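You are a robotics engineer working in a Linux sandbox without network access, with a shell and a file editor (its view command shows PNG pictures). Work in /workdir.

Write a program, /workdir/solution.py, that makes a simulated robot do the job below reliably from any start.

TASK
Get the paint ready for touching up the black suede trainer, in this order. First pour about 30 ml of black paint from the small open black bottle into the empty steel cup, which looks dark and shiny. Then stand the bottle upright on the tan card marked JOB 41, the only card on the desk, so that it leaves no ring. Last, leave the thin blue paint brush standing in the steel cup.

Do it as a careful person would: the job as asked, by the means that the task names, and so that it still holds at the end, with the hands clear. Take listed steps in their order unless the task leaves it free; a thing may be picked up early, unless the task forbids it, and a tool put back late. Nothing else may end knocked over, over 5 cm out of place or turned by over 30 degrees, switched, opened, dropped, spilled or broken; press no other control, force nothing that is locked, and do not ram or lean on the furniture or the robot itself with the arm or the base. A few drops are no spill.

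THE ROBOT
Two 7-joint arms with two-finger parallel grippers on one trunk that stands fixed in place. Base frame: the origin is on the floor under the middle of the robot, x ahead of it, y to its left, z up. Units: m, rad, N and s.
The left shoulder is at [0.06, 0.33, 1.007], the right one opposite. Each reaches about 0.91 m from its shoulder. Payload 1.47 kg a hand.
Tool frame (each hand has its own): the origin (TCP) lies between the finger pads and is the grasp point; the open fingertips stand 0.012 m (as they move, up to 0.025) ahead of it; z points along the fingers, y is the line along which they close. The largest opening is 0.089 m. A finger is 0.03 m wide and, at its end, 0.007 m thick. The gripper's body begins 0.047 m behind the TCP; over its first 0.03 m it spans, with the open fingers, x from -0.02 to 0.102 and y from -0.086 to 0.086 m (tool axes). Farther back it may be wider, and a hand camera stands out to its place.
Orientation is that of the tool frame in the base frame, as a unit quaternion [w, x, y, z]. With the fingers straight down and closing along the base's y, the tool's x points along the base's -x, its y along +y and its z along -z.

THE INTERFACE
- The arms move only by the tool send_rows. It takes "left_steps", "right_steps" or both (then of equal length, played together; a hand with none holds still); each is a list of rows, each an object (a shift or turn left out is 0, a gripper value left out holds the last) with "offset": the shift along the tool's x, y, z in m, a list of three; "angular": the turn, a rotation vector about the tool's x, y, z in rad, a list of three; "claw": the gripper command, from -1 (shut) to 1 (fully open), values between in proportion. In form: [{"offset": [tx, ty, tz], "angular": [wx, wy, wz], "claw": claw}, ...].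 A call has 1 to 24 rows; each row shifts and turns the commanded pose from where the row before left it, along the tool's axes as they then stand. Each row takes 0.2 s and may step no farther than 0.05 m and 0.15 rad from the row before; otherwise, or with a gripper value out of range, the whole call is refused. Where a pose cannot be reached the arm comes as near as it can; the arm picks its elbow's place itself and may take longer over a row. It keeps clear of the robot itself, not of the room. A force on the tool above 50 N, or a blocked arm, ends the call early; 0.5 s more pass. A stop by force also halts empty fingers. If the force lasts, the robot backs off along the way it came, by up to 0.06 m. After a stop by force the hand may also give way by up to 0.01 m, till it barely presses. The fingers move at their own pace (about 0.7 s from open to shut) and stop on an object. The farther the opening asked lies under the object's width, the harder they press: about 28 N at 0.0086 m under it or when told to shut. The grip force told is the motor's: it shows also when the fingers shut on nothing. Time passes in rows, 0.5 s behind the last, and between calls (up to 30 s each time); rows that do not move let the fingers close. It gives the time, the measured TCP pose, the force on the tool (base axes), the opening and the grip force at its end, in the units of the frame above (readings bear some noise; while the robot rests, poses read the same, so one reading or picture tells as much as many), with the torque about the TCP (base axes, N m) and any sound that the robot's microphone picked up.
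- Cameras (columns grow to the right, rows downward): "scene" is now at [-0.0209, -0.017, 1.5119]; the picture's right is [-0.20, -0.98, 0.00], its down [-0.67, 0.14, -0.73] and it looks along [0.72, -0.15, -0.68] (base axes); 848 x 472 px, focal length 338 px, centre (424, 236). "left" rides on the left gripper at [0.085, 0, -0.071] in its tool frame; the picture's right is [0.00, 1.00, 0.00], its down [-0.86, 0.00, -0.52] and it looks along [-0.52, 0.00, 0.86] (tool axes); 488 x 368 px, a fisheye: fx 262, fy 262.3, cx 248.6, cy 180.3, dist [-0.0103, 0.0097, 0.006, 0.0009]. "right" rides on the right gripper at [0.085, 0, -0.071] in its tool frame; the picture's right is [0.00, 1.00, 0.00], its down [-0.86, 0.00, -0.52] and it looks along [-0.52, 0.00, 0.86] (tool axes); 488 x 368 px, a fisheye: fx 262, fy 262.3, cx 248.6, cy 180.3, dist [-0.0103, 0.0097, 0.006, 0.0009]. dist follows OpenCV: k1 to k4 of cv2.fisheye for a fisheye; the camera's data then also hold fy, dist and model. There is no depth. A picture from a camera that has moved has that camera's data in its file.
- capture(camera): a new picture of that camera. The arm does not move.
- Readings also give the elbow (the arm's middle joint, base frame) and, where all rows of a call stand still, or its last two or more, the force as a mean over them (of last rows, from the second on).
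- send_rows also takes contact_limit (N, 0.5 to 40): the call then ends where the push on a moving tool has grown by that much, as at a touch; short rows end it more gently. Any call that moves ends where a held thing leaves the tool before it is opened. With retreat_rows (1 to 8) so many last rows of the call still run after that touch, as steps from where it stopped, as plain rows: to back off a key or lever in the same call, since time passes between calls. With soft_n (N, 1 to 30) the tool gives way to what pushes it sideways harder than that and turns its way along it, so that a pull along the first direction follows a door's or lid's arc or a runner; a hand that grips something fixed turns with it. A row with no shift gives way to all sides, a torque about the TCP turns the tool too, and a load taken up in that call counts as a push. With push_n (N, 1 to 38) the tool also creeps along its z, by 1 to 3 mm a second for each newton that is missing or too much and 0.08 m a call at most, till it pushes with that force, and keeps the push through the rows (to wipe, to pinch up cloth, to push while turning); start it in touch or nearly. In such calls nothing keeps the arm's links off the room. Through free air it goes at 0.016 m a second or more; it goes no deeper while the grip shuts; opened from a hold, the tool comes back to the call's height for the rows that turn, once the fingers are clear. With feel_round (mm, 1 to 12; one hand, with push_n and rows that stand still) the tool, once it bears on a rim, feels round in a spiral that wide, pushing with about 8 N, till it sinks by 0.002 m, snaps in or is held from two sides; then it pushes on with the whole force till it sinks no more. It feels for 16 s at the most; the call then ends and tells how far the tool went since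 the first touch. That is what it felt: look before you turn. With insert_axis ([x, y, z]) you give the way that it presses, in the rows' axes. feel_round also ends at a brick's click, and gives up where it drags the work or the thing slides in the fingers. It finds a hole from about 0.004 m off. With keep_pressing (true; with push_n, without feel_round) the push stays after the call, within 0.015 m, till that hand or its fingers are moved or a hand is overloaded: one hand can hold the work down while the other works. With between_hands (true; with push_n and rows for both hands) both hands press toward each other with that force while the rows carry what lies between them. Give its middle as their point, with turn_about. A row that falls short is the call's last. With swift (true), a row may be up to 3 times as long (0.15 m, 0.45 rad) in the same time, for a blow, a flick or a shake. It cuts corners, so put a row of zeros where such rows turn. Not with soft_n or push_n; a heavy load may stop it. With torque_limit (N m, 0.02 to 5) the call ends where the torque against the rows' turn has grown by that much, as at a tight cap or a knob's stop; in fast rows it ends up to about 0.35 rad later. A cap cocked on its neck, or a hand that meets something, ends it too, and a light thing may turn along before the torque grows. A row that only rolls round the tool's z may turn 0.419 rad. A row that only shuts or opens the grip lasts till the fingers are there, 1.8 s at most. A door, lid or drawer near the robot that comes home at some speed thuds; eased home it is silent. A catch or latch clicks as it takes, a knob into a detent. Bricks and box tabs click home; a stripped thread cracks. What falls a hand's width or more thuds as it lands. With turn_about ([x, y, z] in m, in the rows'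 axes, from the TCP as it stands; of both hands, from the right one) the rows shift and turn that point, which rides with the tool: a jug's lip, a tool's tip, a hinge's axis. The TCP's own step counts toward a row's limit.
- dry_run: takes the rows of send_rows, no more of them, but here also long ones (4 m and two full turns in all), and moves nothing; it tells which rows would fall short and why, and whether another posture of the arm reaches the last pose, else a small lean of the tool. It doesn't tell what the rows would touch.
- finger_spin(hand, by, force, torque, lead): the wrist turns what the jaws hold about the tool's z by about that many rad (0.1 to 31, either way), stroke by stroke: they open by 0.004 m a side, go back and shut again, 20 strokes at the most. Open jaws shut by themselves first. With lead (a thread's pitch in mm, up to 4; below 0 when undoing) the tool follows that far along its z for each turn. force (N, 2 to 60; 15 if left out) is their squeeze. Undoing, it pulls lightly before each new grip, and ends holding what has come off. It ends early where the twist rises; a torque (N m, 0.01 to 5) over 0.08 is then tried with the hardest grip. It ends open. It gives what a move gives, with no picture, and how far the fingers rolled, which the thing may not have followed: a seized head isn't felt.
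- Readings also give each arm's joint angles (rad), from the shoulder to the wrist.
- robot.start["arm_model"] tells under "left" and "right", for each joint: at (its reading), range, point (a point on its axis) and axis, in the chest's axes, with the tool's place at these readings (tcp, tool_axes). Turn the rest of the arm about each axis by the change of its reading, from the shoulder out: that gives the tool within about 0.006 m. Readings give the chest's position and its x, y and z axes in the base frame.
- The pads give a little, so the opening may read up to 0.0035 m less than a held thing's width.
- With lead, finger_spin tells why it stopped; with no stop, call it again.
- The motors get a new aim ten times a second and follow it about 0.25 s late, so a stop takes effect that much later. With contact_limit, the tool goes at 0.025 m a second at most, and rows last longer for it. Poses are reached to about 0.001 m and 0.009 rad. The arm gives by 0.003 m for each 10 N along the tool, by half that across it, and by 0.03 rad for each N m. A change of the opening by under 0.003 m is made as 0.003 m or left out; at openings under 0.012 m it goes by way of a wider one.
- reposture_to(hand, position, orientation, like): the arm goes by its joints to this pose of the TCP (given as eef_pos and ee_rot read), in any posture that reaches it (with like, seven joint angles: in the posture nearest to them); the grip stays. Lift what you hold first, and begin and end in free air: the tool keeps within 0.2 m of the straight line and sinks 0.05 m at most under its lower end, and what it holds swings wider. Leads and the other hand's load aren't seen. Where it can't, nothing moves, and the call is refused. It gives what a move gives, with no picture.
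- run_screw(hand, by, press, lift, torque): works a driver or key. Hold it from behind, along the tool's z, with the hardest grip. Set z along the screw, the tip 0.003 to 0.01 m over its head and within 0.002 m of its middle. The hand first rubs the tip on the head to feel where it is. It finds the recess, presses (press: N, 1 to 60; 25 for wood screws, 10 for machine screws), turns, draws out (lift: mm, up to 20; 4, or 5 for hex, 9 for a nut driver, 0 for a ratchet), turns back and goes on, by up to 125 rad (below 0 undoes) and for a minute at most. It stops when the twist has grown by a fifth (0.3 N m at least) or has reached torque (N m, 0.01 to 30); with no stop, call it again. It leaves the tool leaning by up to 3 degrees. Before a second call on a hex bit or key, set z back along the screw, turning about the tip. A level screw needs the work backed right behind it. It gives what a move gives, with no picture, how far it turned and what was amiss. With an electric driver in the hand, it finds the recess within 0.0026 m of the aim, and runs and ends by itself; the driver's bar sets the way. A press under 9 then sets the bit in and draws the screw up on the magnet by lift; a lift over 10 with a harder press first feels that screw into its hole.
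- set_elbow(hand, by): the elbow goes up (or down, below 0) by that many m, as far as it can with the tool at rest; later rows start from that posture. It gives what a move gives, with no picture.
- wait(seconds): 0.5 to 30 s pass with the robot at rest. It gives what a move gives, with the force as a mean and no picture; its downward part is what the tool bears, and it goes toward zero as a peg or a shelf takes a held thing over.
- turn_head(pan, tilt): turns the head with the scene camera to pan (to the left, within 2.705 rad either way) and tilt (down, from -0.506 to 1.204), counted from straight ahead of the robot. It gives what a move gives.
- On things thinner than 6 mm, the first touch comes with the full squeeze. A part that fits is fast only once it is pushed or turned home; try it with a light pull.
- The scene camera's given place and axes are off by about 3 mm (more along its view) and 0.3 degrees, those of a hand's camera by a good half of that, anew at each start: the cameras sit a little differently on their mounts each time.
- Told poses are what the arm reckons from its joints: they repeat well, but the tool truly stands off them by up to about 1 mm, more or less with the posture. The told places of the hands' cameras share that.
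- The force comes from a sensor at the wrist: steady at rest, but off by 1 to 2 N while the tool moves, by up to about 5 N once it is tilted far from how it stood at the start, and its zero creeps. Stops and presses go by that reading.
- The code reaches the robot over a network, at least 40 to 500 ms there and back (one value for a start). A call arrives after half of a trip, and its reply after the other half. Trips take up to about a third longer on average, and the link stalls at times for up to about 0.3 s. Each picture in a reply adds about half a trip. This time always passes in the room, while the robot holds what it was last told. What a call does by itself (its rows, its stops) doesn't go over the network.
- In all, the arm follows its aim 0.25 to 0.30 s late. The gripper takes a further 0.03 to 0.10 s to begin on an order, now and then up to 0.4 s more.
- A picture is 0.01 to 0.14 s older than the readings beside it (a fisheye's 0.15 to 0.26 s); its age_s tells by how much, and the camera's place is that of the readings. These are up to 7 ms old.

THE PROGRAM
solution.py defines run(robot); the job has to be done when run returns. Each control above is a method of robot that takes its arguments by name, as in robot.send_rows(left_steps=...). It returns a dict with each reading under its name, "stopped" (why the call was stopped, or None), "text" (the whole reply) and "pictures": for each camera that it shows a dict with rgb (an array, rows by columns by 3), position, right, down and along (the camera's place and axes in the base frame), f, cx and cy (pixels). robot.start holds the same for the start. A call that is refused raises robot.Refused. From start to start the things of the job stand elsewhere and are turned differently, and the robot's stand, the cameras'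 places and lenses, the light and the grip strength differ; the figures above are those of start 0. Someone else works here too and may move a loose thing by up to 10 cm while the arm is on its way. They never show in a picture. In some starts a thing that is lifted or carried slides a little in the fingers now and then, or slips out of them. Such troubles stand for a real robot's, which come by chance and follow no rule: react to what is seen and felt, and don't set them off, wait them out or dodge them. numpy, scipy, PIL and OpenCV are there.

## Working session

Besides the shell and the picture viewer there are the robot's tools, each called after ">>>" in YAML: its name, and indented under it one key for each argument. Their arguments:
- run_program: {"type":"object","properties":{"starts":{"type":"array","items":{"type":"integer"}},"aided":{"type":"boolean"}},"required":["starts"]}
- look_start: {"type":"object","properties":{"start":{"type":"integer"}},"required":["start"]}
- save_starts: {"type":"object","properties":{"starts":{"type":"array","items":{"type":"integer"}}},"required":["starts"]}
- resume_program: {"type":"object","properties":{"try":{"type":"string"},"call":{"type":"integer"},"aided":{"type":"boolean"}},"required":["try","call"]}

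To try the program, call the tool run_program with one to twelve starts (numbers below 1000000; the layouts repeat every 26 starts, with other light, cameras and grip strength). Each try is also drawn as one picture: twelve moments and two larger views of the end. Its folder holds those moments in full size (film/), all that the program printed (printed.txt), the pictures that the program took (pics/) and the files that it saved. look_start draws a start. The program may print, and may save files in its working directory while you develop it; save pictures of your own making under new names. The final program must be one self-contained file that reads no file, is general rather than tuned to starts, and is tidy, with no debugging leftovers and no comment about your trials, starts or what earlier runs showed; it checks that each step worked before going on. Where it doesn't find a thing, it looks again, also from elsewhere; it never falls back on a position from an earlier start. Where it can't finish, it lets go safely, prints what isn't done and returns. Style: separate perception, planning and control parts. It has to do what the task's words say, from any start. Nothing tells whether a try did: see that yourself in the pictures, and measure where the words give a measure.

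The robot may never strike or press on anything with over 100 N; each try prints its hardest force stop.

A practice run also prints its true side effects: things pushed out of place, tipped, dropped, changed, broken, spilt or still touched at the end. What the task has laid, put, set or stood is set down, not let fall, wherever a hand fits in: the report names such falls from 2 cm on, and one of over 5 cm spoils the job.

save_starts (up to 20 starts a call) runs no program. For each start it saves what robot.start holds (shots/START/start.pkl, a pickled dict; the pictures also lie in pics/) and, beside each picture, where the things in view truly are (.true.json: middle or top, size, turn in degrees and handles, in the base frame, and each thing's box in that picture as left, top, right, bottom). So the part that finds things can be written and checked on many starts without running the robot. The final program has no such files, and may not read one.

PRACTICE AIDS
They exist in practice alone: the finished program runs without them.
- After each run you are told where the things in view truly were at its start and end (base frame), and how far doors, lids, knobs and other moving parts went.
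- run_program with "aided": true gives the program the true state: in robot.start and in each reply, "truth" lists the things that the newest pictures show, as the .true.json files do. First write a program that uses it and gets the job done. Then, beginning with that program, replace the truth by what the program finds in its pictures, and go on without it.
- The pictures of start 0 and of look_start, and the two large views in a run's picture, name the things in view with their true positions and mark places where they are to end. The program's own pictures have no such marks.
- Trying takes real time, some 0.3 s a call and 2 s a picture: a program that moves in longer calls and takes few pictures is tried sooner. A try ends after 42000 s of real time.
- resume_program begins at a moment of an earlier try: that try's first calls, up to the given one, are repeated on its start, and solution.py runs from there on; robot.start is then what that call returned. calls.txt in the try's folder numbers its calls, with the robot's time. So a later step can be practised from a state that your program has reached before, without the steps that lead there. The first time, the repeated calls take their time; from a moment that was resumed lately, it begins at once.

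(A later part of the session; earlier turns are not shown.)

```bash
cd /workdir; sed -n 1,520p src/d_control.py
```

```text
# ======================================================================================
# Control: one hand
# ======================================================================================

FREE, CARRY, GENTLE, POURING, FEELING = (0.04, 0.12), (0.022, 0.08), (0.01, 0.05), (0.004, 0.018), (0.0015, 0.02)


class Slipped(Trouble):
    """What a hand held has left it."""


class Sliding(Trouble):
    """What a hand holds has slid to a narrower part."""


class NoWay(Trouble):
    """No clear path was found for a move."""


def paced(poses, pace):
    """The path cut into calls, each a list of poses one row apart, eased at both ends.

    pace is the longest shift and turn of a row."""
    lengths = [max(np.linalg.norm(b.p - a.p) / pace[0], np.linalg.norm(a.turn_to(b)) / pace[1], 1e-6)
               for a, b in zip(poses, poses[1:])]
    marks = np.concatenate([[0], np.cumsum(lengths)])
    calls = int(np.ceil(marks[-1] / 20))
    rows = int(np.ceil(marks[-1] / calls)) + 3
    weights = np.minimum(np.minimum(np.arange(rows) + 1, rows - np.arange(rows)), 4)
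    for call in range(calls):
        along = np.interp((call + np.cumsum(weights) / weights.sum()) * marks[-1] / calls, marks, np.arange(len(marks)))
        legs = np.minimum(along.astype(int), len(lengths) - 1)
        yield [poses[leg].toward(poses[leg + 1], at - leg) for leg, at in zip(legs, along)]


def rows_between(poses):
    return [{"offset": a.local(b.p).tolist(), "angular": a.turn_to(b).tolist()} for a, b in zip(poses, poses[1:])]


class Hand:
    """One arm with its gripper and camera. Both hands share the newest readings."""

    def __init__(self, robot, name, readings):
        self.robot, self.name, self.readings = robot, name, readings
        self.chain = Chain(readings["arm_model"][name], np.array(readings["chest position"]))
        self.load_width = None

    def _reading(self, what):
        return np.array(self.readings[f"{self.name}_{what}"], float)

    @property
    def pose(self):
        return Pose(self._reading("eef_pos"), Rotation.from_quat(np.roll(self._reading("ee_rot"), -1)).as_matrix())

    @property
    def joints(self):
        return self._reading("joint angles")

    @property
    def width(self):
        return float(self._reading("gripper_width"))

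    def _call(self, control, **arguments):
        try:
            reply = getattr(self.robot, control)(**arguments)
        except self.robot.Refused as refusal:
            raise Trouble(f"the robot refused {control}: {refusal}") from None
        self.readings.update(reply)
        return reply

    def _send(self, rows, **options):
        return self._call("send_rows", **{f"{self.name}_steps": rows}, **options)["stopped"]

    def _check_load(self):
        if self.load_width is None:
            return
        if self.width < 0.5 * self.load_width:
            self.load_width = None
            raise Slipped(f"the {self.name} hand lost what it held")
        if self.width < self.load_width - 0.004:
            self.load_width = self.width
            raise Sliding(f"the {self.name} hand is losing its hold")

    def can_follow(self, poses):
        reply = self.robot.dry_run(**{f"{self.name}_steps": rows_between([self.pose] + poses)})
        return "every row is in reach" in reply

    def travel(self, poses, pace, touch=None):
        """Go through the poses; with touch (N), end at a contact and tell whether there was one."""
        for leg in paced([self.pose] + poses, pace):
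            stopped = self._send(rows_between([self.pose] + leg), **({"contact_limit": touch} if touch else {}))
            if stopped and self.load_width is not None:
                self.wait(0.8)
            self._check_load()
            if stopped and touch:
                return True
            if stopped:
                raise Trouble(f"the {self.name} hand was stopped: {stopped}")
        if np.linalg.norm(self.pose.p - poses[-1].p) > 0.01:
            raise Trouble(f"the {self.name} hand fell short of its aim")
        return False

    def rise(self, pose):
        """Go up to a pose; where the arm is too short for that, to one nearer to the shoulder."""
        back = -level(self.chain.facing(pose.p))
        ways = ([self.pose.toward(pose, 0.4), pose.shifted(by * back)] for by in (0.0, 0.06, 0.12, 0.2))
        self.travel(next(filter(self.can_follow, ways), [pose]), GENTLE)

    def reposture(self, pose):
        """Swing the empty hand through free air to a pose in an easy posture; where that is refused, go straight."""
        try:
            self._call("reposture_to", hand=self.name, position=pose.p.tolist(),
                       orientation=np.roll(Rotation.from_matrix(pose.R).as_quat(), 1).tolist(),
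                       like=self.chain.easy_posture(pose.p[None], pose.R[None])[0].tolist())
        except Trouble:
            self.travel([pose], FREE)

    def swing_elbow(self, joints):
        """Bring the elbow to where it is with these joints, while the tool stays at rest."""
        rise = float(self.chain.elbow(joints)[2] - self.chain.elbow(self.joints)[2])
        if abs(rise) > 0.02:
            self._call("set_elbow", hand=self.name, by=rise)
            self._check_load()

    def open_to(self, opening):
        self.load_width = None
        self._send([{"claw": min(2 * opening / FULL_OPENING - 1, 1.0)}])

    def grip(self, narrowest, widest):
        """Shut the fingers; tells whether they stopped on something that wide."""
        self._send([{"claw": -1.0}])
        self.load_width = self.width if narrowest < self.width < widest else None
        return self.load_width is not None

    def wait(self, seconds):
        self._call("wait", seconds=seconds)
        self._check_load()

    def look(self):
        return View(self._call("capture", camera=self.name)["pictures"][self.name], self.pose)

    def look_past_fingers(self, *others):
        return self.look().without(finger_parts(self.width) + list(others))


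# ======================================================================================
# Control: the job
# ======================================================================================

TRIES = 4
GRIP_HEIGHT, FETCH_HEIGHT, HIGHEST_GRIP = 0.036, 0.044, 0.052
FETCH_PITCHES = {np.radians(pitch): abs(pitch - 44) / 20 for pitch in (33, 40, 47, 54)}
POUR_PITCHES = {np.radians(pitch): abs(pitch - 42) / 8 for pitch in (37, 42, 47)}
SAFE_TILT, FULLEST_ML, DRAINING = np.radians(42), 70.0, 0.85


class Job:
    """What is known of the things, which hand holds what, and the steps that change that."""

    def __init__(self, robot):
        readings = dict(robot.start)
        self.hands = [Hand(robot, name, readings) for name in SIDES]
        self.desk = self.room = self.card = self.brush = self.bottle = self.cup = None
        self.lost, self.refuted = {"bottle", "cup", "card", "brush"}, []
        self.holder = self.held = self.gripped = self.pinched = None
        self.poured, self.left_at_most, self.wet = 0.0, FULLEST_ML, False

    # ---- Shared moves ----

    def spheres(self, hand, opening=None):
        """Spheres that fill the hand and what it holds."""
        spheres = hand_spheres(hand.width if opening is None else opening)
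        if hand is not self.holder:
            return spheres
        return np.vstack([spheres, bottle_spheres(self.held) if self.held else brush_spheres(self.pinched)])

    def plan(self, hand, options, opening=None, ignoring=()):
        """The best option that the arm confirms it can follow; its elbow is made ready for it."""
        ignoring = [*ignoring, "bottle"] if self.held else ignoring
        for joints in (hand.joints, None):
            for option in ranked(options, hand.chain, self.room, self.spheres(hand, opening), ignoring, hand.pose, joints)[:6]:
                hand.swing_elbow(option.joints)
                if hand.can_follow(option.poses):
                    return option
        raise NoWay(f"the {hand.name} hand has no clear way")

    def rest(self, hand):
        """Take the empty hand up and out of the way, into an easy posture."""
        home = rest_pose(SIDES[hand.name])
        if np.linalg.norm(hand.pose.p - home.p) > 0.02:
            try:
                hand.travel(self.plan(hand, rest_options(hand.chain, hand.pose, self.desk)).poses, FREE)
            except NoWay:
                hand.rise(hand.pose.raised_to(self.desk.z + TRANSIT_HEIGHT))
                hand.reposture(home)
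        if hand.joints[Chain.FLIPPING].min() < 0:
            hand.reposture(home)

    def nearest_hand(self, *points):
        return min(self.hands, key=lambda hand: max(gap(hand.chain.shoulder, point) for point in points))

    def look_around_load(self, hand):
        return hand.look_past_fingers(*([bottle_outline(self.held)] if self.held else []))

    # ---- Finding things ----

    def note_bottle(self, foot):
        self.bottle = foot
        self.room.track("bottle", foot, BOTTLE_RADIUS, BOTTLE_HEIGHT)

    def note_cup(self, foot):
        self.cup = foot
        self.room.track("cup", foot, CUP_RADIUS, CUP_HEIGHT)

    def likeliest(self, views, ring, least):
        """The foot under the best such ring, if can be at a place that no near look has ruled out; or None."""
        sightings = [(all(gap(centre, place) > 0.02 for place in self.refuted), score, centre)
                     for centre, score in search_ring(views, ring, self.desk) if score > least]
        return at_height(max(sightings, key=lambda sighting: sighting[:2])[2], self.desk.z) if sightings else None

    def survey(self):
        """Map the desk with both empty hands' cameras, from more places until no thing is missing."""
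        views = []
        for sweep in range(3):
            for hand in self.hands:
                poses = survey_poses(SIDES[hand.name], sweep)
                hand.open_to(FULL_OPENING)
                hand.reposture(poses[0])
                views.append(hand.look_past_fingers())
                for pose in poses[1:]:
                    hand.travel([pose], FREE)
                    views.append(hand.look_past_fingers())
                hand.travel([rest_pose(SIDES[hand.name])], FREE)
            self.desk = DeskMap(views)
            self.room = Room(self.desk)
            found = {"bottle": self.likeliest(views, MOUTH_EDGE, 0.45), "cup": self.likeliest(views, CUP_RIM, 0.35),
                     "card": find_card(views, self.desk), "brush": find_brush(views, self.desk.z + 0.01)}
            for name in [name for name in self.lost if found[name] is not None]:
                setattr(self, name, found[name])
                self.lost.remove(name)
            if not self.lost:
                self.note_bottle(self.bottle)
                self.note_cup(self.cup)
                self.room.bare(self.card, self.brush)
                return
        raise Trouble("not found: " + ", ".join(sorted(self.lost)))

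    def sight(self, hand, name, near, find):
        """What find makes of a picture of the place, taken from somewhere else each time it makes nothing of it."""
        options = look_options(hand.chain, near, self.desk, self.held, self.pinched)
        for _ in range(TRIES):
            option = self.plan(hand, options)
            hand.travel(option.poses, CARRY if hand is self.holder else FREE)
            found = find(self.look_around_load(hand))
            if found is not None:
                return found
            options = [other for other in options if gap(other.poses[-1].p, option.poses[-1].p) > 0.04]
        self.lost.add(name)
        self.refuted.append(near)
        raise Trouble(f"the {name} was not found")

    def sight_bottle(self, hand):
        self.note_bottle(self.sight(hand, "bottle", self.bottle, lambda view: find_ring(view, BOTTLE_MOUTH, self.desk, self.bottle)))

    def sight_cup(self, hand):
        self.note_cup(self.sight(hand, "cup", self.cup, lambda view: find_ring(view, CUP_RIM, self.desk, self.cup)))

    # ---- Moving the bottle ----

    def pick_bottle(self, hand, pitch_costs, height):
        """Take the bottle from above and lift it clear of the desk; after a miss, from another side."""
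        hand.open_to(BOTTLE_OPENING)
        missed = []
        for _ in range(TRIES):
            options = bottle_pick_options(hand.chain, self.bottle, pitch_costs, height, missed)
            above, grip = self.plan(hand, options, ignoring=["bottle"]).poses
            hand.travel([above], FREE)
            hand.travel([grip.raised_to(self.desk.z + LOOK_HEIGHT)], CARRY)
            foot = find_ring(hand.look_past_fingers(), BOTTLE_MOUTH, self.desk, self.bottle)
            if foot is None:
                hand.travel([above], FREE)
                self.sight_bottle(hand)
                continue
            self.note_bottle(foot)
            if gap(foot, grip.p) < 0.015:
                if self.grip_bottle(hand, Pose(foot + height * UP, grip.R)):
                    return
                missed.append(heading_of(grip.R[:, 2]))
            hand.travel([hand.pose.raised_to(above.p[2])], CARRY)
        self.lost.add("bottle")
        raise Trouble("the bottle could not be gripped")

    def grip_bottle(self, hand, grip):
        """Come down around the bottle, and if it is still there, grip and lift it; tells whether it did.

        Where the fingers meet something low beside it, they grip a little higher.
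        A bottle that slides down to its neck is stood back at once."""
        hand.travel([grip.raised_to(self.desk.z + LOOK_HEIGHT - 0.01)], GENTLE)
        if hand.travel([grip], GENTLE, touch=3.0):
            grip = grip.raised_to(hand.pose.p[2] + 0.005)
            if grip.p[2] > self.desk.z + HIGHEST_GRIP:
                return False
            hand.travel([grip], GENTLE)
        expected = Pose(hand.pose.local(self.bottle), hand.pose.R.T)
        if refit_bottle(hand.look(), expected, np.inf) is None or not hand.grip(0.042, 0.052):
            hand.open_to(BOTTLE_OPENING)
            return False
        self.holder = hand
        self.held = self.gripped = refit_bottle(hand.look(), expected, np.inf) or expected
        with suppress(Sliding):
            hand.travel([grip.raised_to(self.desk.z + CARRY_HEIGHT)], GENTLE)
            return True
        hand.travel([grip], GENTLE, touch=2.5)
        self.release_bottle()
        return False

    def release_bottle(self):
        hand = self.holder
        self.note_bottle(at_height(hand.pose.world(self.held.p), self.desk.z))
        hand.open_to(BOTTLE_OPENING)
        self.holder = self.held = None
        hand.travel([hand.pose.raised_to(self.desk.z + LOOK_HEIGHT)], GENTLE)

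    def check_grip(self, view=None):
        """See how the bottle sits in the fingers now; tells how far its mouth has slid since the last look."""
        before, self.held = self.held, refit_bottle(view or self.holder.look(), self.held) or self.held
        return mouth_shift(before, self.held)

    def plan_to_stand(self, spot, leeway=np.zeros(3)):
        return self.plan(self.holder, bottle_stand_options(self.holder.chain, self.held, spot, leeway))

    def lower_bottle(self, down):
        """Stand the bottle on what lies under it, by touch, and take the hand up."""
        hand = self.holder
        hand.travel([down.shifted(0.04 * UP)], GENTLE)
        if hand.travel([down.shifted(0.012 * UP)], GENTLE, touch=3.0):
            hand.travel([hand.pose.shifted(0.008 * UP)], GENTLE)
        if not hand.travel([down.shifted(-0.015 * UP)], FEELING, touch=2.5) or hand.pose.p[2] > down.p[2] + 0.02:
            raise Trouble("the bottle did not come down on the desk")
        self.release_bottle()

    def park_bottle(self, taker):
        """Stand the held bottle on a bare spot from which that hand can take it."""
        giver = self.holder
        rated = []
        avoiding = [(self.card.centre, 0.06), (self.brush.at(BRUSH_LENGTH / 2), 0.11)]
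        for tried, spot in enumerate(free_spots(self.room, [giver.chain, taker.chain], avoiding)):
            if tried >= (8 if rated else 24):
                break
            putting = ranked(bottle_stand_options(giver.chain, self.held, spot), giver.chain, self.room,
                             self.spheres(giver, BOTTLE_OPENING), ["bottle"], giver.pose)
            taking = ranked(bottle_pick_options(taker.chain, spot, POUR_PITCHES, GRIP_HEIGHT), taker.chain, self.room,
                            hand_spheres(BOTTLE_OPENING), ["bottle"])
            if putting and taking:
                rated.append((min(putting[0].score, taking[0].score) - 0.15 * len(rated), spot))
        for _, spot in sorted(rated, key=lambda entry: -entry[0]):
            with suppress(NoWay):
                giver.travel(self.plan_to_stand(spot).poses[:1], CARRY)
                self.check_grip()
                above, down = self.plan_to_stand(spot).poses
                giver.travel([above], CARRY)
                return self.lower_bottle(down)
        raise Trouble("there is no free spot for the bottle")

    def set_bottle_aside(self):
        """Free the hand; a bottle that has been poured from goes on the card if can be, as it may leave a ring."""
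        if self.wet and "card" not in self.lost:
            with suppress(NoWay):
                return self.stand_on_card()
        if self.held:
            self.park_bottle(self.nearest_hand(self.cup, self.card.centre))

    def pour_pitches(self, hand):
        """The grip's pitches from which this hand can both pour and reach the card, with their costs."""
        costs = {}
        for pitch, cost in POUR_PITCHES.items():
            held = in_hand(pitch, GRIP_HEIGHT)
            spheres = np.vstack([hand_spheres(2 * BOTTLE_RADIUS), bottle_spheres(held)])
            steps = [(pour_options(hand.chain, held, self.cup, np.radians(98)), ["bottle", "cup"]),
                     (bottle_stand_options(hand.chain, held, self.card.centre, self.card.leeway()), ["bottle"])]
            bests = [ranked(options, hand.chain, self.room, spheres, ignoring) for options, ignoring in steps]
            costs[pitch] = cost - sum(0.5 * best[0].score if best else -3.0 for best in bests)
        return costs

    def hold_bottle(self):
        """Get the bottle into the hand that reaches the cup and the card, if need be by way of the other."""
        pourer = self.nearest_hand(self.cup, self.card.centre)
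        other = next(hand for hand in self.hands if hand is not pourer)
        if self.holder is None and gap(pourer.chain.shoulder, self.bottle) > max(gap(other.chain.shoulder, self.bottle), 0.65):
            self.pick_bottle(other, FETCH_PITCHES, FETCH_HEIGHT)
        if self.holder is other:
            self.park_bottle(pourer)
        if self.holder is None:
            self.rest(other)
            self.pick_bottle(pourer, self.pour_pitches(pourer), GRIP_HEIGHT)
        return pourer

    # ---- Step 1: pouring ----

    def view_into_cup(self, shunned):
        """A picture down the cup's far wall, and its heading, which is none of those shunned."""
        hand = self.holder
        option = self.plan(hand, [option for option in gauge_options(hand.chain, self.held, self.cup)
                                  if all(abs(option.detail - heading) > 0.2 for heading in shunned)])
        hand.travel(option.poses[:1], CARRY)
        hand.travel(option.poses[1:], GENTLE)
        hand.wait(1.5)
        view = hand.look()
        hand.travel(option.poses[:1], GENTLE)
        return view, option.detail

    def read_level(self, most):
        """The ml in the cup; a reading that does not fit what was poured needs a second one that agrees."""
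        headings, readings = [], []
        for _ in range(TRIES):
            view, heading = self.view_into_cup(headings)
            self.check_grip(view)
            cup = find_ring(view, CUP_RIM, self.desk, self.cup, 0.03)
            if cup is None:
                self.sight_cup(self.holder)
                continue
            self.note_cup(cup)
            headings.append(heading)
            ml = paint_in_cup(view, cup) if self.wet else 0.0
            if ml is not None:
                if self.poured - 3 < ml < most + 3 or any(abs(ml - other) < 4 for other in readings):
                    return ml
                readings.append(ml)
        raise Trouble("the paint's level in the cup does not show")

    def plan_pour(self, tilt):
        """The best way to tip the bottle that far, or else nearly; and how far that is."""
        hand = self.holder
        for reachable in tilt - np.radians([0, 4]):
            with suppress(NoWay):
                return self.plan(hand, pour_options(hand.chain, self.held, self.cup, reachable), ignoring=["cup"]).detail, reachable
        raise NoWay("there is no clear way to tip the bottle")

    def tip_bottle(self, tilt, wary):
        """Tip the bottle over the cup, let the paint run and tip it back; gives the tool's pose at the deepest tilt.

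        If wary, it turns back before any paint flows where the cup or the grip has shifted, and gives None."""
        hand, deepest = self.holder, None
        pour, tilt = self.plan_pour(tilt)
        hand.travel([pour.at(POUR_TILTS[0])], CARRY)
        hand.travel(pour.between(POUR_TILTS[0], SAFE_TILT), GENTLE)
        view = hand.look()
        held, cup = refit_bottle(view, self.held) or self.held, find_ring(view, CUP_RIM, self.desk, self.cup, 0.03)
        steady = np.linalg.norm(held.turn_to(self.held)) < 0.06 and cup is not None and gap(cup, self.cup) < 0.008
        if steady or not wary:
            onset = max(min(tilt_to_keep(self.left_at_most) - 0.12, tilt), SAFE_TILT)
            self.wet, deepest = True, pour.at(tilt)
            hand.travel(pour.between(SAFE_TILT, onset), GENTLE)
            hand.travel(pour.between(onset, tilt), POURING)
            hand.wait(4.0)
            hand.travel(pour.between(tilt, tilt - 0.25), GENTLE)
            hand.wait(1.5)
            hand.travel(pour.between(tilt - 0.25, SAFE_TILT), GENTLE)
        hand.travel(pour.between(SAFE_TILT, POUR_TILTS[0]), GENTLE)
        return deepest

    def pour(self):
        """Pour in portions that stop short of the amount, reading the cup's level after each.

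        A bottle that has swung in the fingers meanwhile is taken to have kept more rather than less."""
        self.sight_cup(self.hold_bottle())
        most, deepest, regrips, halts = FULLEST_ML, None, 0, 0
        for rounds_left in range(3 * TRIES, -1, -1):
            before, most = self.held, self.read_level(most)
            kept = max(bottle_keeps(tilt_of(deepest, held)) for held in (before, self.held)) if deepest else np.inf
            self.left_at_most = min(self.left_at_most - (most - self.poured), kept)
            self.poured, missing, deepest = most, WANTED_ML - most, None
            emptied = self.left_at_most < 1.0 or not rounds_left
            if missing < (5.0 if emptied else 2.0):
                print(f"About {self.poured:.0f} ml are in the cup.")
                return
            if emptied:
                break
            if mouth_shift(self.gripped, self.held) > (0.022 if self.wet else 0.006) and regrips < 2:
                regrips += 1
                self.set_bottle_aside()
                self.sight_cup(self.hold_bottle())
                continue
            portion = missing / DRAINING if self.wet else missing
            deepest = self.tip_bottle(tilt_to_keep(self.left_at_most - portion), wary=halts < 2)
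            most, halts = (most + portion + 4.0, 0) if deepest else (most, halts + 1)
        raise Trouble(f"only {self.poured:.0f} ml are in the cup")

    # ---- Step 2: the card ----

    def stand_on_card(self):
        for _ in range(TRIES):
            hand = self.hold_bottle()
            near = self.card.centre
            self.card = self.sight(hand, "card", near, lambda view: find_card([view], self.desk, near))
            self.check_grip()
            option = self.plan_to_stand(self.card.centre, self.card.leeway())
            above, down = option.poses
            hand.travel([above], CARRY)
            hand.travel([down.shifted(0.04 * UP)], GENTLE)
            view = hand.look()
            self.check_grip(view)
            down = option.detail(self.held)
            if (card_has_moved(view.without(finger_parts(hand.width) + [bottle_outline(self.held)]), self.card)
                    or not hand.can_follow([down, down.raised_to(self.desk.z + LOOK_HEIGHT)])):
                hand.travel([above], CARRY)
                continue
            self.lower_bottle(down)
            foot = find_ring(hand.look_past_fingers(), BOTTLE_MOUTH, self.desk, self.bottle)
            if foot is None:
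                hand.travel([above], CARRY)
                self.sight_bottle(hand)
            else:
                self.note_bottle(foot)
            if self.card.margin(self.bottle) > BOTTLE_RADIUS:
                self.rest(hand)
                return
        raise Trouble("the bottle does not stand on the card")

    # ---- Step 3: the brush ----
```

```bash
cd /workdir; sed -n 520,660p src/d_control.py; cat dev/t49.py; ls runs | tail -30
```

```text
    # ---- Step 3: the brush ----

    def pick_brush(self):
        """Take the brush with the hand that can best bring it on to the cup."""
        def rating(hand):
            options = ranked(brush_pick_options(hand.chain, self.brush, self.cup), hand.chain, self.room,
                             hand_spheres(BRUSH_OPENING), (), hand.pose, hand.joints)
            return options[0].score if options else -np.inf

        hand = max(self.hands, key=rating)
        for _ in range(TRIES):
            self.brush = self.sight(hand, "brush", self.brush.at(BRUSH_LENGTH / 2), lambda view: find_brush([view], self.brush.butt[2]))
            option = self.plan(hand, brush_pick_options(hand.chain, self.brush, self.cup), BRUSH_OPENING)
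            hand.travel(option.poses[:2], FREE)
            hand.open_to(0.04)
            blocked = hand.travel([option.poses[2].shifted(0.04 * UP)], GENTLE, touch=4.0)
            brush = None if blocked else refit_brush(hand.look_past_fingers(), self.brush)
            pinched = brush is not None and self.pinch_brush(hand, brush, brush_grip(brush, *option.detail))
            hand.travel([option.poses[1]], GENTLE)
            if pinched:
                return
        self.lost.add("brush")
        raise Trouble("the brush could not be gripped")

    def pinch_brush(self, hand, brush, grip):
        """Feel for what the brush lies on and pinch its handle there; tells whether it did."""
        hand.open_to(BRUSH_OPENING)
        hand.travel([grip.shifted(0.03 * UP), grip.shifted(0.012 * UP)], GENTLE, touch=3.0)
        hand.travel([grip.shifted(-0.012 * UP)], FEELING, touch=1.5)
        if not hand.grip(0.0015, 0.011):
            hand.open_to(BRUSH_OPENING)
            return False
        way = unit(brush.seen_from(grip).way * [1, 0, 1])
        self.holder, self.brush, self.pinched = hand, brush, Brush(PINCH_AT - BRUSH_GRIP * way, way)
        return True

    def check_pinch(self):
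        """See how the brush sits in the fingers now; tells how far its tip has swung since the last look."""
        before, self.pinched = self.pinched, pinched_brush(self.holder.look()) or self.pinched
        return abs(self.pinched.at(BRUSH_LENGTH)[2] - before.at(BRUSH_LENGTH)[2])

    def release_brush(self):
        hand = self.holder
        hand.open_to(0.03)
        self.holder = self.pinched = None
        hand.travel([hand.pose.shifted(0.06 * (0.3 * UP - hand.pose.R[:, 2]))], GENTLE)
        hand.travel([hand.pose.raised_to(self.desk.z + TRANSIT_HEIGHT)], CARRY)

    def lay_brush_back(self):
        poses = self.plan(self.holder, brush_back_options(self.pinched, self.brush)).poses
        self.holder.travel(poses[:2], CARRY)
        self.holder.travel([poses[2].shifted(-0.012 * UP)], GENTLE, touch=2.0)
        self.release_brush()

    def stand_brush(self):
        def standing(view):
            cup = find_ring(view, CUP_RIM, self.desk, self.cup)
            return cup if cup is not None and brush_stands_in(view, cup) else None

        if self.holder is None:
            self.pick_brush()
        hand = self.holder
        self.check_pinch()
        self.sight_cup(hand)
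        for _ in range(TRIES):
            poses = self.plan(hand, brush_cup_options(hand.chain, self.pinched, self.cup), ignoring=["cup"]).poses
            hand.travel(poses[:1], CARRY)
            hand.travel(poses[1:2], CARRY)
            if self.check_pinch() < 0.006:
                break
        hand.travel(poses[2:], GENTLE, touch=2.0)
        if hand.pose.world(self.pinched.at(BRUSH_LENGTH))[2] > self.desk.z + 0.03:
            raise Trouble("the brush did not go down into the cup")
        self.release_brush()
        hand.open_to(BOTTLE_OPENING)
        if standing(hand.look_past_fingers()) is None:
            self.sight(hand, "brush", self.cup - 0.05 * level(hand.chain.facing(self.cup)), standing)
        self.rest(hand)

    # ---- Going on after trouble ----

    def withdraw(self):
        """Take the hands up into free air, a held bottle upright."""
        for hand in sorted(self.hands, key=lambda hand: hand is not self.holder) if self.desk else []:
            pose = hand.pose.raised_to(self.desk.z + TRANSIT_HEIGHT)
            hand.rise(righted(pose, self.held) if hand is self.holder and self.held else pose)

    def clear_hands(self):
        if self.held:
            self.set_bottle_aside()
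        elif self.pinched:
            self.lay_brush_back()
        for hand in self.hands if self.desk else []:
            self.rest(hand)

    def goes_through(self, *actions):
        """Do the actions in turn; tells whether all went well."""
        try:
            for action in actions:
                action()
            return True
        except Trouble as trouble:
            print(f"Trouble: {trouble}.")
            if isinstance(trouble, Slipped):
                self.lost.add("bottle" if self.held else "brush")
                self.holder = self.held = self.pinched = None
            return False

    def attempt(self, step):
        """Do a step. After trouble try again as things are held, and then with free hands and a new survey."""
        for failures in range(TRIES):
            actions = [self.withdraw] if failures else []
            if self.lost or failures > (1 if self.holder else 0):
                actions += [self.clear_hands, self.survey]
            if self.goes_through(*actions, step):
                return True
        return False


def run(robot):
    job = Job(robot)
    steps = {"pour the paint into the cup": job.pour,
             "stand the bottle on the card": job.stand_on_card,
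             "stand the brush in the cup": job.stand_brush}
    for done, step in enumerate(steps.values()):
        if not job.attempt(step):
            if not any(job.goes_through(job.withdraw, job.clear_hands) for _ in range(2)):
                print("The hands could not be cleared safely.")
            print("Not done: " + "; ".join(list(steps)[done:]) + ".")
            return
    print("Done.")
from fake import *
d=run_desk('027_start105'); d.grid=d.grid.astype(float); room=S.Room(d); cup=np.array([0.388,-0.273,d.z]); room.track('cup',cup,0.027,0.092)
st=pickle.load(open('/workdir/shots/1/start.pkl','rb')); ch=S.Chain(st['arm_model']['right'],np.array(st['chest position']))
print(ch.low,ch.high,ch.shoulder)
q=np.array([-1.27,1.25,1.62,2.48,-0.56,0.85,-1.18]); at,ax,_,_=jac(ch,q); T=Pose(at,ax); held=Pose(T.local(at-0.036*UP),T.R.T)
sph=np.vstack([S.hand_spheres(0.046),S.bottle_spheres(held)])
for o in S.ranked(S.look_options(ch,cup,d,held),ch,room,sph,['bottle'],T,q)[:14]:
    P,R=S.fill_in([[T]+o.poses]); qq=o.joints[None]
    for p,r in zip(P,R): qq,_,pts=ch.approach(p,r,qq,4)
    print(round(o.score,2),o.poses[-1].p,round(np.degrees(S.heading_of(o.poses[-1].R[:,2]))),qq[0].round(2),'elbow',pts[0,3].round(2),'wrist',pts[0,4].round(2))
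020_start77
021_start1
021_start12
021_start23
021_start5
022_start61
022_start64
022_start66
022_start68
022_start70
022_start73
022_start76
022_start77
023_start70
024_start64
025_start70
026_start64
026_start70
027_start104
027_start105
027_start106
027_start108
027_start109
027_start115
027_start117
027_start119
027_start121
027_start124
027_start126
027_start127
```

```bash
cd /workdir; cat src/b_perception.py
```

```text
# ======================================================================================
# Perception
# ======================================================================================

def box_points(xs, ys, zs):
    return np.array(list(product(*(np.linspace(*span, 4) for span in (xs, ys, zs)))))


def finger_parts(opening):
    """Point sets, in tool axes, whose outlines hide the scene from the hand's own camera."""
    half, tip = opening / 2, fingertip_reach(opening)
    parts = []
    for side in (-1, 1):
        parts.append(box_points((-0.016, 0.016), (side * (half - 0.002), side * (half + 0.012)), (-0.03, tip + 0.002)))
        parts.append(np.vstack([
            box_points((-0.016, 0.016), (side * (half - 0.002), side * (half + 0.02)), (-0.04, -0.02)),
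            box_points((-0.01, 0.01), (side * 0.02, side * knuckle_span(opening)), (-0.07, -0.048))]))
    return parts


def bottle_outline(foot):
    """Points around a bottle whose foot has this pose."""
    rings = ((0.0, BOTTLE_RADIUS), (BOTTLE_SHOULDER + 0.008, BOTTLE_RADIUS), (BOTTLE_HEIGHT, LIP_RADIUS))
    return foot.world(np.vstack([(radius + 0.0015) * circle(20) + height * UP for height, radius in rings]))


class View:
    """One picture of a hand's fisheye camera, with the tool's pose at that moment."""

    def __init__(self, picture, tool):
        self.rgb = np.asarray(picture["rgb"], np.float32)
        self.tool = tool
        self.eye = np.array(picture["position"], float)
        self.axes = np.array([picture[name] for name in ("right", "down", "along")], float)
        self.focal = np.array([picture["f"], picture["fy"]])
        self.centre = np.array([picture["cx"], picture["cy"]])
        self.dist = np.array(picture["dist"], float)
        self.shade = np.log(cv2.GaussianBlur(self.rgb.mean(2), (0, 0), 0.7) + 8)
        _, green, blue = np.moveaxis(cv2.GaussianBlur(self.rgb, (0, 0), 1.2), 2, 0) + 8
        blueness = np.log(blue / green)
        self.tones = np.dstack([self.shade, blueness - np.median(blueness[self.shade <= np.median(self.shade)])])
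        down, aside = (np.indices(self.shade.shape) - self.centre[::-1, None, None]) / self.focal[::-1, None, None]
        in_lens, over_housing = np.hypot(down, aside) < 1.07, down < 0.64 - 0.17 * aside ** 2
        self.clear = np.pad((in_lens & over_housing)[2:-2, 2:-2], 2).astype(np.float32)

    def without(self, parts):
        """The same view with the outlines of these point sets (tool axes) taken as hidden."""
        view = copy(self)
        view.clear = self.clear.copy()
        for part in parts:
            cv2.fillConvexPoly(view.clear, cv2.convexHull(self.project(self.tool.world(part)).astype(np.int32)), 0)
        return view

    def pixel_size(self, point):
        return float(np.linalg.norm(self.eye - point) / self.focal[0])

    def _bend(self, angle):
        return 1 + np.polyval(self.dist[::-1], angle * angle) * angle * angle

    def project(self, points):
        v = (points - self.eye) @ self.axes.T
        off = np.hypot(v[..., 0], v[..., 1]) + 1e-9
        angle = np.arctan2(off, v[..., 2])
        return v[..., :2] * (angle * self._bend(angle) / off)[..., None] * self.focal + self.centre

    def rays(self, pixels):
        x = (pixels - self.centre) / self.focal
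        bent = np.linalg.norm(x, axis=-1, keepdims=True) + 1e-9
        angle = bent
        for _ in range(6):
            angle = bent / self._bend(angle)
        return np.concatenate([x * np.sin(angle) / bent, np.cos(angle)], -1) @ self.axes

    def on_plane(self, pixels, z):
        """Where the rays through these pixels meet the level plane at z."""
        rays = self.rays(pixels)
        return self.eye + rays * (self.eye[2] - z) / np.maximum(-rays[..., 2:], 0.05)

    def sample(self, image, points):
        """The image's values at a 2-d array of points, and where nothing of the hand hides them."""
        pixels = self.project(points).astype(np.float32)
        return (cv2.remap(image, pixels, None, cv2.INTER_LINEAR),
                cv2.remap(self.clear, pixels, None, cv2.INTER_LINEAR) > 0.99)


def plane_grid(low, high, z, step):
    xs, ys = np.meshgrid(np.arange(low[0], high[0], step), np.arange(low[1], high[1], step), indexing="ij")
    return np.dstack([xs, ys, np.full_like(xs, z)])


# ---- The desk and what stands on it, by stereo between overlapping views ----

def halved(view):
    return cv2.resize(np.dstack([view.shade, view.clear]), None, fx=0.5, fy=0.5, interpolation=cv2.INTER_AREA)


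def stereo_points(view, partners):
    """The point seen at each pixel of the halved picture, and where that is trustworthy."""
    def local_mean(image):
        return cv2.GaussianBlur(image, (0, 0), 1.6)

    def spread(image, mean):
        return np.sqrt(np.maximum(local_mean(image * image) - mean * mean, 0) + 0.008 ** 2)

    def slopes(stride):
        us, vs = ((np.arange(n // stride) * stride + (stride - 1) / 2) * 2 + 0.5 for n in (width, height))
        rays = view.rays(np.dstack(np.meshgrid(us, vs)))
        return rays / np.maximum(-rays[..., 2:], 0.2), rays[..., 2] < -0.35

    own = halved(view)
    height, width = own.shape[:2]
    a = own[..., 0].copy()
    mean_a = local_mean(a)
    spread_a = spread(a, mean_a)
    others = [halved(partner) for partner in partners]
    step = 0.055
    nearness = np.arange(1 / (view.eye[2] + 0.05), 1 / 0.17, step)
    coarse = slopes(4)[0]
    fit = np.zeros((len(nearness), height, width), np.float32)
    for layer, near in enumerate(nearness):
        scores = []
        for partner, image in zip(partners, others):
            pixels = ((partner.project(view.eye + coarse / near) - 0.5) / 2).astype(np.float32)
            warped = cv2.remap(image, cv2.resize(pixels, (width, height)), None, cv2.INTER_LINEAR)
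            b = warped[..., 0].copy()
            mean_b = local_mean(b)
            alike = (local_mean(a * b) - mean_a * mean_b) / (spread_a * spread(b, mean_b))
            alike -= np.clip(np.abs(mean_a - mean_b) - 0.25, 0, 1)
            scores.append(np.where(warped[..., 1] > 0.99, np.maximum(alike, 0), np.float32(0.2)))
        score = (np.sum(scores, 0) - 0.7 * np.min(scores, 0)) / (len(scores) - 0.7)
        fit[layer] = 0.5 * (score + cv2.GaussianBlur(score, (0, 0), 2.5))
    best = np.clip(fit.argmax(0), 1, len(nearness) - 2)
    before, peak, after = (np.take_along_axis(fit, best[None] + k, 0)[0] for k in (-1, 0, 1))
    near = nearness[best] + step * np.clip(0.5 * (after - before) / np.maximum(2 * peak - before - after, 1e-4), -1, 1)
    fine, downward = slopes(1)
    return view.eye + fine / near[..., None], downward & (own[..., 1] > 0.99) & (peak > 0.4)


def point_cloud(views):
    """Surface points on which at least three views agree and through which few others look."""
    maps = []
    for view in views:
        nearest = sorted(views, key=lambda other: np.linalg.norm(other.eye - view.eye))
        maps.append(stereo_points(view, nearest[1:5]))
    cloud = []
    for view, (points, good) in zip(views, maps):
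        points = points[good & (points[..., 2] > 0.4)]
        agree, deny = np.zeros(len(points)), np.zeros(len(points))
        for other, (seen, known) in zip(views, maps):
            if other is not view:
                pixels = np.rint((other.project(points) - 0.5) / 2).astype(int)
                col, row = np.clip(pixels, 0, np.array(known.shape[::-1]) - 1).T
                rise = np.where(known[row, col], seen[row, col, 2] - points[:, 2], np.inf)
                agree += np.abs(rise) < 0.008
                deny += rise < -0.025
        cloud.append(points[(agree >= 2) & (agree >= deny)])
    return np.vstack(cloud)


class DeskMap:
    """The desk's height, where its top is, and how high things stand on or beside it."""
    LOW, HIGH, CELL, LAYERS = np.array([0.05, -0.8]), np.array([1.25, 0.8]), 0.005, 80

    def __init__(self, views):
        cloud = point_cloud(views)
        cloud = cloud[((cloud[:, :2] > self.LOW) & (cloud[:, :2] < self.HIGH - self.CELL)).all(1)]
        if len(cloud) < 5000:
            raise Trouble("the desk was not seen")
        counts, edges = np.histogram(cloud[:, 2], np.arange(0.4, 1.1, 0.004))
        self.z = edges[counts.argmax()] + 0.002
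        for _ in range(3):
            self.z = float(np.median(cloud[np.abs(cloud[:, 2] - self.z) < 0.006, 2]))
        self.grid = plane_grid(self.LOW + self.CELL / 2, self.HIGH, self.z, self.CELL)
        cloud = cloud[cloud[:, 2] > self.z - 0.012]
        layers = np.clip(np.rint((cloud[:, 2] - self.z) / self.CELL), 0, self.LAYERS - 1).astype(int)
        hits = np.zeros(self.grid.shape[:2] + (self.LAYERS,), np.float32)
        np.add.at(hits, (*self.cells(cloud), layers), 1)
        solid = (hits > 0) & (ndimage.uniform_filter(hits, 3, mode="constant") * 27 >= 8)
        self.seen = solid.any(2)
        top = np.where(self.seen, (self.LAYERS - 1 - solid[..., ::-1].argmax(2)) * self.CELL, 0)
        self.height = ndimage.grey_closing(top, 3)
        self.top = self._outline()
        self.around = ndimage.uniform_filter((self.seen & (self.height < 0.03)).astype(float), 25) > 0.08

    def cells(self, points):
        index = ((points[..., :2] - self.LOW) / self.CELL).astype(int)
        return tuple(np.moveaxis(np.clip(index, 0, np.array(self.grid.shape[:2]) - 1), -1, 0))

    def _outline(self):
        """The top is the convex stretch around the connected cells at the desk's height, blank patches included."""
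        flat = ndimage.binary_fill_holes(self.seen) & (self.height < 0.012)
        labels, _ = ndimage.label(ndimage.binary_opening(flat, iterations=2))
        sizes = np.bincount(labels.ravel())
        sizes[0] = 0
        hull = cv2.convexHull(np.argwhere(labels == sizes.argmax())[:, ::-1].astype(np.int32))
        return cv2.fillConvexPoly(np.zeros(self.seen.shape, np.uint8), hull, 1) > 0


# ---- The cup's rim and the bottle's mouth ----

@dataclass(frozen=True)
class Ring:
    """A round opening, with the score from which it counts as found.

    likeness(at, width) tells from -1 to 1 how much spots look like its edge;
    at(d) gives the shade and the blueness d farther out, and width is that of the picture's blur."""
    radius: float
    height: float
    likeness: Callable
    sure: float


def bright_line(at, width):
    inner, middle, outer = at(-width)[0], at(0.0)[0], at(width)[0]
    return np.tanh((middle - 0.65 * np.maximum(inner, outer) - 0.35 * np.minimum(inner, outer)) / 0.15)


def navy_lip(at, width):
    """A dark, bluish lip around a hole that is black, or bright where the paint mirrors a lamp."""
    edge = at(width)[0] - at(-width)[0]
    lip, hole = at(0.002 + width / 2), at(-0.003 - width / 2)
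    likeness = 0.45 * np.tanh(np.maximum(edge, -0.25 * edge) / 0.5) + 0.55 * np.tanh((lip[1] - hole[1]) / 0.08)
    return likeness * np.clip((np.log(130.0) - lip[0]) / 0.5, 0, 1)


def dark_hole(at, width):
    """A black hole in something dark, the more so if that is bluish."""
    inner, outer = at(-width), at(width)
    return (np.tanh((outer[0] - inner[0]) / (0.25 if width > 0.002 else 0.8))
            * np.clip((np.log(110.0) - inner[0]) / 0.6, 0, 1) * np.minimum(0.75 + 0.5 * np.tanh(outer[1] / 0.1), 1))


CUP_RIM = Ring(RIM_RADIUS, CUP_HEIGHT, bright_line, 0.42)
BOTTLE_MOUTH = Ring(MOUTH_RADIUS, BOTTLE_HEIGHT, navy_lip, 0.56)
MOUTH_EDGE = Ring(MOUTH_RADIUS, BOTTLE_HEIGHT, dark_hole, 0.2)


def ring_scores(view, ring, grid, step):
    """For each cell of a flat grid, how well the ring fits around it, and whether that shows."""
    def moved(image, by):
        shift = np.float32([[1, 0, by[1] / step], [0, 1, by[0] / step]])
        return cv2.warpAffine(image, shift, image.shape[::-1], flags=cv2.INTER_LINEAR | cv2.WARP_INVERSE_MAP)

    tones, clear = view.sample(view.tones, grid)
    tones, clear = cv2.split(tones), ndimage.minimum_filter(clear, 5).astype(np.float32)
    width = float(np.clip(2 * view.pixel_size(grid.mean((0, 1))), 0.0015, 0.0035))
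    total, count = 0, 0
    directions = circle(20)
    for out in directions:
        shown = moved(clear, out * ring.radius)
        total = total + shown * ring.likeness(lambda d: [moved(tone, out * (ring.radius + d)) for tone in tones], width)
        count = count + shown
    return total / np.maximum(count, 0.8 * len(directions)), count > 0.7 * len(directions)


def search_ring(views, ring, desk, near=None, within=0.13):
    """The likeliest centres of the ring over the desk, best first, each with its score."""
    step = 0.002 if near is None else 0.001
    low, high = (desk.LOW, desk.HIGH) if near is None else (near[:2] - within - 0.04, near[:2] + within + 0.04)
    grid = plane_grid(low, high, desk.z + ring.height, step)
    total, count = 0, 0
    for view in views:
        score, shown = ring_scores(view, ring, grid, step)
        shown &= np.linalg.norm(grid[..., :2] - view.eye[:2], axis=2) < 1.2 * (view.eye[2] - grid[..., 2])
        total = total + shown * (ndimage.maximum_filter(score, 3) if len(views) > 1 else score)
        count = count + shown
    score = total / (count + (0.1 if len(views) == 1 else 1.0))
    score *= desk.around[desk.cells(grid)] if near is None else np.linalg.norm(grid[..., :2] - near[:2], axis=2) < within
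    score = cv2.GaussianBlur(score, (0, 0), 0.5)
    peaks = np.argwhere((score == ndimage.maximum_filter(score, int(0.03 / step))) & (score > 0.2))
    return sorted(((grid[i, j], float(score[i, j])) for i, j in peaks), key=lambda peak: -peak[1])[:4]


def best_circle(votes, shifts, changes):
    """The circle with the most votes, as shift, change of radius and mean vote; all in table steps.

    votes holds a row for each spoke of a circle, along it from the inside out, the circle in the middle."""
    spokes = circle(len(votes))[:, :2]
    trials = np.array(list(product(shifts, shifts, changes)))
    along = np.rint(trials[:, :2] @ spokes.T + trials[:, 2:] + votes.shape[1] // 2).astype(int)
    scores = votes[np.arange(len(votes)), np.clip(along, 0, votes.shape[1] - 1)].mean(1)
    weights = np.maximum(scores - 0.96 * scores.max(), 0) + 1e-12
    best = weights @ trials / weights.sum()
    return best[:2], best[2], float(scores.max())


def fit_ring(view, ring, centre, axes=np.eye(3), slack=0.0015):
    """The ring's exact centre and radius in its plane, and its score there."""
    step, spokes = 0.0002, circle(60) @ axes.T
    radii = ring.radius + step * np.arange(-50, 51)
    width = 1.7 * view.pixel_size(centre)

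    def at(d):
        return np.moveaxis(view.sample(view.tones, centre + spokes[:, None] * (radii + d)[:, None])[0], 2, 0)

    shown = view.sample(view.shade, centre + spokes[:, None] * radii[:, None])[1]
    reach = int(slack / step)
    shift, change, score = best_circle(ring.likeness(at, width) * shown, range(-12, 13), range(-reach, reach + 1))
    return centre + step * axes[:, :2] @ shift, ring.radius + step * change, score / max(shown[:, 50].mean(), 0.8)


def find_ring(view, ring, desk, near, within=0.13):
    """The foot of the thing with this ring, from one near view; None where it does not show."""
    fits = [fit_ring(view, ring, centre) for centre, _ in search_ring([view], ring, desk, near, within)]
    centre, _, score = max(fits, key=lambda fit: fit[2], default=(None, None, 0))
    return at_height(centre, desk.z) if score > ring.sure else None


def refit_bottle(view, held, lever=0.065):
    """The pose of the bottle's foot between the fingers, from where its mouth shows; or None.

    A mouth that has moved across the bottle's axis has swung about a point that lever below it."""
    pinch, spokes = np.array([0.0, 1.0, 0.0]), circle(32)
    stages = [(0.0013, np.arange(-26, 27, 2), (-2, 0, 2), np.arange(-27, 7, 3)),
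              (0.0008, np.linspace(-3, 3, 9), np.linspace(-2, 2, 9), np.linspace(-4, 4, 9)),
              (0.0006, np.linspace(-0.6, 0.6, 7), np.linspace(-0.6, 0.6, 7), np.linspace(-2, 2, 9))]
    for width, *millimetres in stages:
        shifts = np.array(list(product(*millimetres))) / 1000
        axis = held.R[:, 2]
        mouths = held.world(BOTTLE_HEIGHT * UP) + shifts @ np.array([np.cross(pinch, axis), pinch, axis])
        axes = turn(shifts[:, :1] / lever * pinch) @ held.R

        def edge(d):
            return view.tool.world(mouths[:, None] + (MOUTH_RADIUS + d) * spokes @ axes.swapaxes(1, 2))

        def at(d):
            return np.moveaxis(view.sample(view.tones, edge(d))[0], 2, 0)

        shown = view.sample(view.shade, edge(0.0))[1]
        likeness = dark_hole(at, width) + np.tanh((at(width)[1] - at(-width)[1]) / 0.12)
        scores = (likeness * shown).sum(1) / np.maximum(shown.sum(1), 0.5 * len(spokes))
        held = Pose.holding(BOTTLE_HEIGHT * UP, mouths[scores.argmax()], axes[scores.argmax()])
    return held if scores.max() > 0.65 else None


def mouth_shift(one, other):
    """How far the bottle's mouth lies apart between two poses of its foot."""
    return float(np.linalg.norm(one.world(BOTTLE_HEIGHT * UP) - other.world(BOTTLE_HEIGHT * UP)))


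def paint_in_cup(view, cup):
    """The ml in the cup, read where the bright edge of the paint or the bare floor ends at the far wall; or None."""
    heights = np.arange(-0.006, 0.045, 0.00025)
    far = level(heading_of(cup - view.eye) + np.linspace(-0.6, 0.6, 41))
    wall = cup + heights[:, None, None] * UP + np.interp(heights, *CUP_INSIDE)[:, None, None] * far
    light, shown = view.sample(view.rgb.mean(2), wall)
    shown &= np.linalg.norm(view.on_plane(view.project(wall), cup[2] + CUP_HEIGHT)[..., :2] - cup[:2], axis=2) < RIM_RADIUS - 0.002
    rows = shown.mean(1) > 0.4
    if rows.sum() < 100:
        return None
    heights, light = heights[rows], ndimage.gaussian_filter1d((light * shown).sum(1)[rows] / shown.sum(1)[rows], 2)
    band = int(np.argmax(light > 0.8 * light.max()))
    dark = light[band:band + 60].min()
    if dark > 0.7 * light.max():
        return None
    edge = band + np.argmax(light[band:] < (light.max() + dark) / 2)
    return cup_holds(heights[edge] - MENISCUS)


# ---- The card ----

@dataclass
class Card:
    centre: np.ndarray
    heading: float

    def margin(self, points):
        """How far points lie inside the card's nearest edge."""
        sides = level(np.array([self.heading, self.heading + np.pi / 2]))
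        return np.min(CARD_SIZE / 2 - np.abs((points - self.centre) @ sides.T), -1)

    def leeway(self):
        """How far along the card the bottle may stand from its middle."""
        return (CARD_SIZE[0] / 2 - BOTTLE_RADIUS - 0.012) * level(self.heading)


def tan_evidence(view, grid):
    """1 at cells that look tan, -1 at those that do not, 0 at hidden ones."""
    colour, clear = view.sample(cv2.GaussianBlur(view.rgb, (0, 0), 0.8), grid)
    red, green, blue = np.moveaxis(colour, 2, 0)
    tan = (red > 60) & (red > 1.2 * blue) & (green > 1.05 * blue) & (red > 0.98 * green) & (red < 1.4 * green)
    return clear * np.where(tan, 1, -1).astype(np.float32)


def find_card(views, desk, near=None, within=0.13):
    """The card-sized tan rectangle with no tan around it; None if there is none."""
    step, border = 0.002, 0.012
    low, high = (desk.LOW, desk.HIGH) if near is None else (near[:2] - within - 0.08, near[:2] + within + 0.08)
    grid = plane_grid(low, high, desk.z + CARD_THICKNESS, step)
    seen = np.array([tan_evidence(view, grid) for view in views])
    evidence = seen.sum(0) / np.maximum(np.abs(seen).sum(0), 1)
    offsets = plane_grid([-0.09] * 2, [0.091] * 2, 0.0, step)
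    allowed = desk.around[desk.cells(grid)] if near is None else np.linalg.norm(grid[..., :2] - near[:2], axis=2) < within
    best = (-np.inf,)
    for heading in np.radians(np.arange(0, 180, 3.0)):
        margin = Card(np.zeros(3), heading).margin(offsets)
        inside, outside = margin >= 0, (margin < 0) & (margin > -border)
        pattern = (inside / inside.sum() - outside / outside.sum()).astype(np.float32)
        score = cv2.filter2D(evidence, -1, pattern, borderType=cv2.BORDER_CONSTANT) * allowed
        if score.max() > best[0]:
            best = score.max(), Card(grid[np.unravel_index(score.argmax(), score.shape)], heading)
    margin = best[1].margin(grid)
    inside, outside = evidence[margin > 0.003], evidence[(margin < -0.005) & (margin > -0.02)]
    shown = np.mean(inside != 0) > 0.2 and np.mean(outside != 0) > 0.2
    return best[1] if shown and np.mean(inside[inside != 0]) > 0.45 and np.mean(outside[outside != 0]) < -0.5 else None


def card_has_moved(view, card):
    """Whether what little shows of the desk around the hand speaks against the card lying there."""
    grid = plane_grid(card.centre - 0.09, card.centre + 0.09, card.centre[2], 0.002)
    evidence, margin = tan_evidence(view, grid), card.margin(grid)
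    inside, outside = evidence[margin > 0.004], evidence[margin < -0.008]
    return inside.sum() < -20 or np.sum(outside > 0) > 60


# ---- The brush ----

@dataclass
class Brush:
    """The brush's line: the end of its handle and the way from there to its bristles."""
    butt: np.ndarray
    way: np.ndarray

    def at(self, distance):
        return self.butt + distance * self.way

    def seen_from(self, tool):
        return Brush(tool.local(self.butt), self.way @ tool.R)


def blue_mask(view):
    red, green, blue = np.moveaxis(cv2.GaussianBlur(view.rgb, (0, 0), 0.6), 2, 0)
    return (blue > 1.45 * red + 6) & (blue > 1.25 * green + 6) & (blue > 45) & (view.clear > 0)


def blue_strokes(view):
    """The pixels of each connected blue patch."""
    mask = blue_mask(view)
    count, labels = cv2.connectedComponents(cv2.dilate(mask.astype(np.uint8), np.ones((3, 3), np.uint8)))
    patches = (np.argwhere((labels == k) & mask)[:, ::-1].astype(float) for k in range(1, count))
    return [patch for patch in patches if len(patch) > 25]


def brushes_in(view, z):
    """Thin blue handles at height z; the bright ferrule tells which end has the bristles."""
    found = []
    for pixels in blue_strokes(view):
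        points = view.on_plane(pixels, z)
        middle = points.mean(0)
        _, spread, axes = np.linalg.svd(points - middle, full_matrices=False)
        way = unit(at_height(axes[0], 0.0))
        start, end = np.percentile((points - middle) @ way, [0.3, 99.7])
        if not 0.1 < end - start < HANDLE_LENGTH + 0.025 or spread[1] / np.sqrt(len(points)) > 0.004:
            continue
        beyond = np.arange(0.006, 0.03, 0.002)[None, :, None] * np.array([-1, 1])[:, None, None]
        shade, shown = view.sample(view.shade, middle + (np.array([start, end])[:, None, None] + beyond) * way)
        ends = np.ma.median(np.ma.array(shade, mask=~shown), 1)
        if shown[:, 0].all() and abs(ends[1] - ends[0]) > 0.2:
            way, end = (way, end) if ends[1] > ends[0] else (-way, -start)
            found.append(Brush(middle + (end - HANDLE_LENGTH) * way, way))
    return found


def find_brush(views, z):
    """The sighting in the middle of the largest group of near ones; None if there is none."""
    found = [brush for view in views for brush in brushes_in(view, z)]
    return max(found, key=lambda one: sum(max(0, 0.02 - gap(one.butt, other.butt)) for other in found), default=None)


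def refit_brush(view, brush):
    """The lying brush, corrected sideways and in heading from what shows of its handle; or None."""
    points = view.on_plane(np.argwhere(blue_mask(view))[:, ::-1].astype(float), brush.butt[2]) - brush.butt
    across = np.cross(UP, brush.way)
    along, aside = points @ brush.way, points @ across
    near = (along > -0.01) & (along < HANDLE_LENGTH + 0.01) & (np.abs(aside) < 0.014)
    if near.sum() < 150 or np.ptp(along[near]) < 0.04:
        return None
    slope, shift = np.polyfit(along[near], aside[near], 1)
    return Brush(brush.butt + shift * across, unit(brush.way + slope * across))


def pinched_brush(view):
    """The brush between the fingertips in the tool's axes, from where its handle's ends show; or None."""
    angles = np.radians(np.arange(-20, 70, 0.1))
    rays = np.column_stack([-np.sin(angles), np.zeros_like(angles), np.cos(angles)])
    strip = CAMERA_AT + 0.1 * rays + np.linspace(-0.004, 0.004, 17)[:, None, None] * np.array([0.0, 1.0, 0.0])
    colours = view.sample(cv2.GaussianBlur(view.rgb, (0, 0), 0.8), view.tool.world(strip))[0]
    lanes = ndimage.uniform_filter1d(colours, 9, axis=0)[4:-4] + 6
    handle = max(lanes[..., 2] / lanes[..., :2].max(2), key=np.sum) > 1.35
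    fingertips = np.searchsorted(angles, np.radians(34))
    if not handle[fingertips] or handle[:fingertips].all() or handle[-1]:
        return None
    ends = rays[[np.flatnonzero(~handle[:fingertips])[-1], np.flatnonzero(handle)[-1]]]
    for swing in np.radians(np.arange(-25, 25, 0.25)):
        way, normal = np.array([[-np.cos(swing), 0.0, np.sin(swing)], [np.sin(swing), 0.0, np.cos(swing)]])
        butt, ferrule = CAMERA_AT + ends * ((PINCH_AT - CAMERA_AT) @ normal / (ends @ normal))[:, None]
        if abs((ferrule - butt) @ way - HANDLE_LENGTH - 0.001) < 0.001:
            return Brush(butt, way)
    return None


def brush_stands_in(view, cup):
    """Whether a blue handle rises out of the cup's mouth."""
    for pixels in blue_strokes(view):
        aside = np.linalg.norm(view.on_plane(pixels, cup[2] + CUP_HEIGHT)[:, :2] - cup[:2], axis=1)
        if np.sum(aside < RIM_RADIUS - 0.003) >= 8:
            return True
    return False
```

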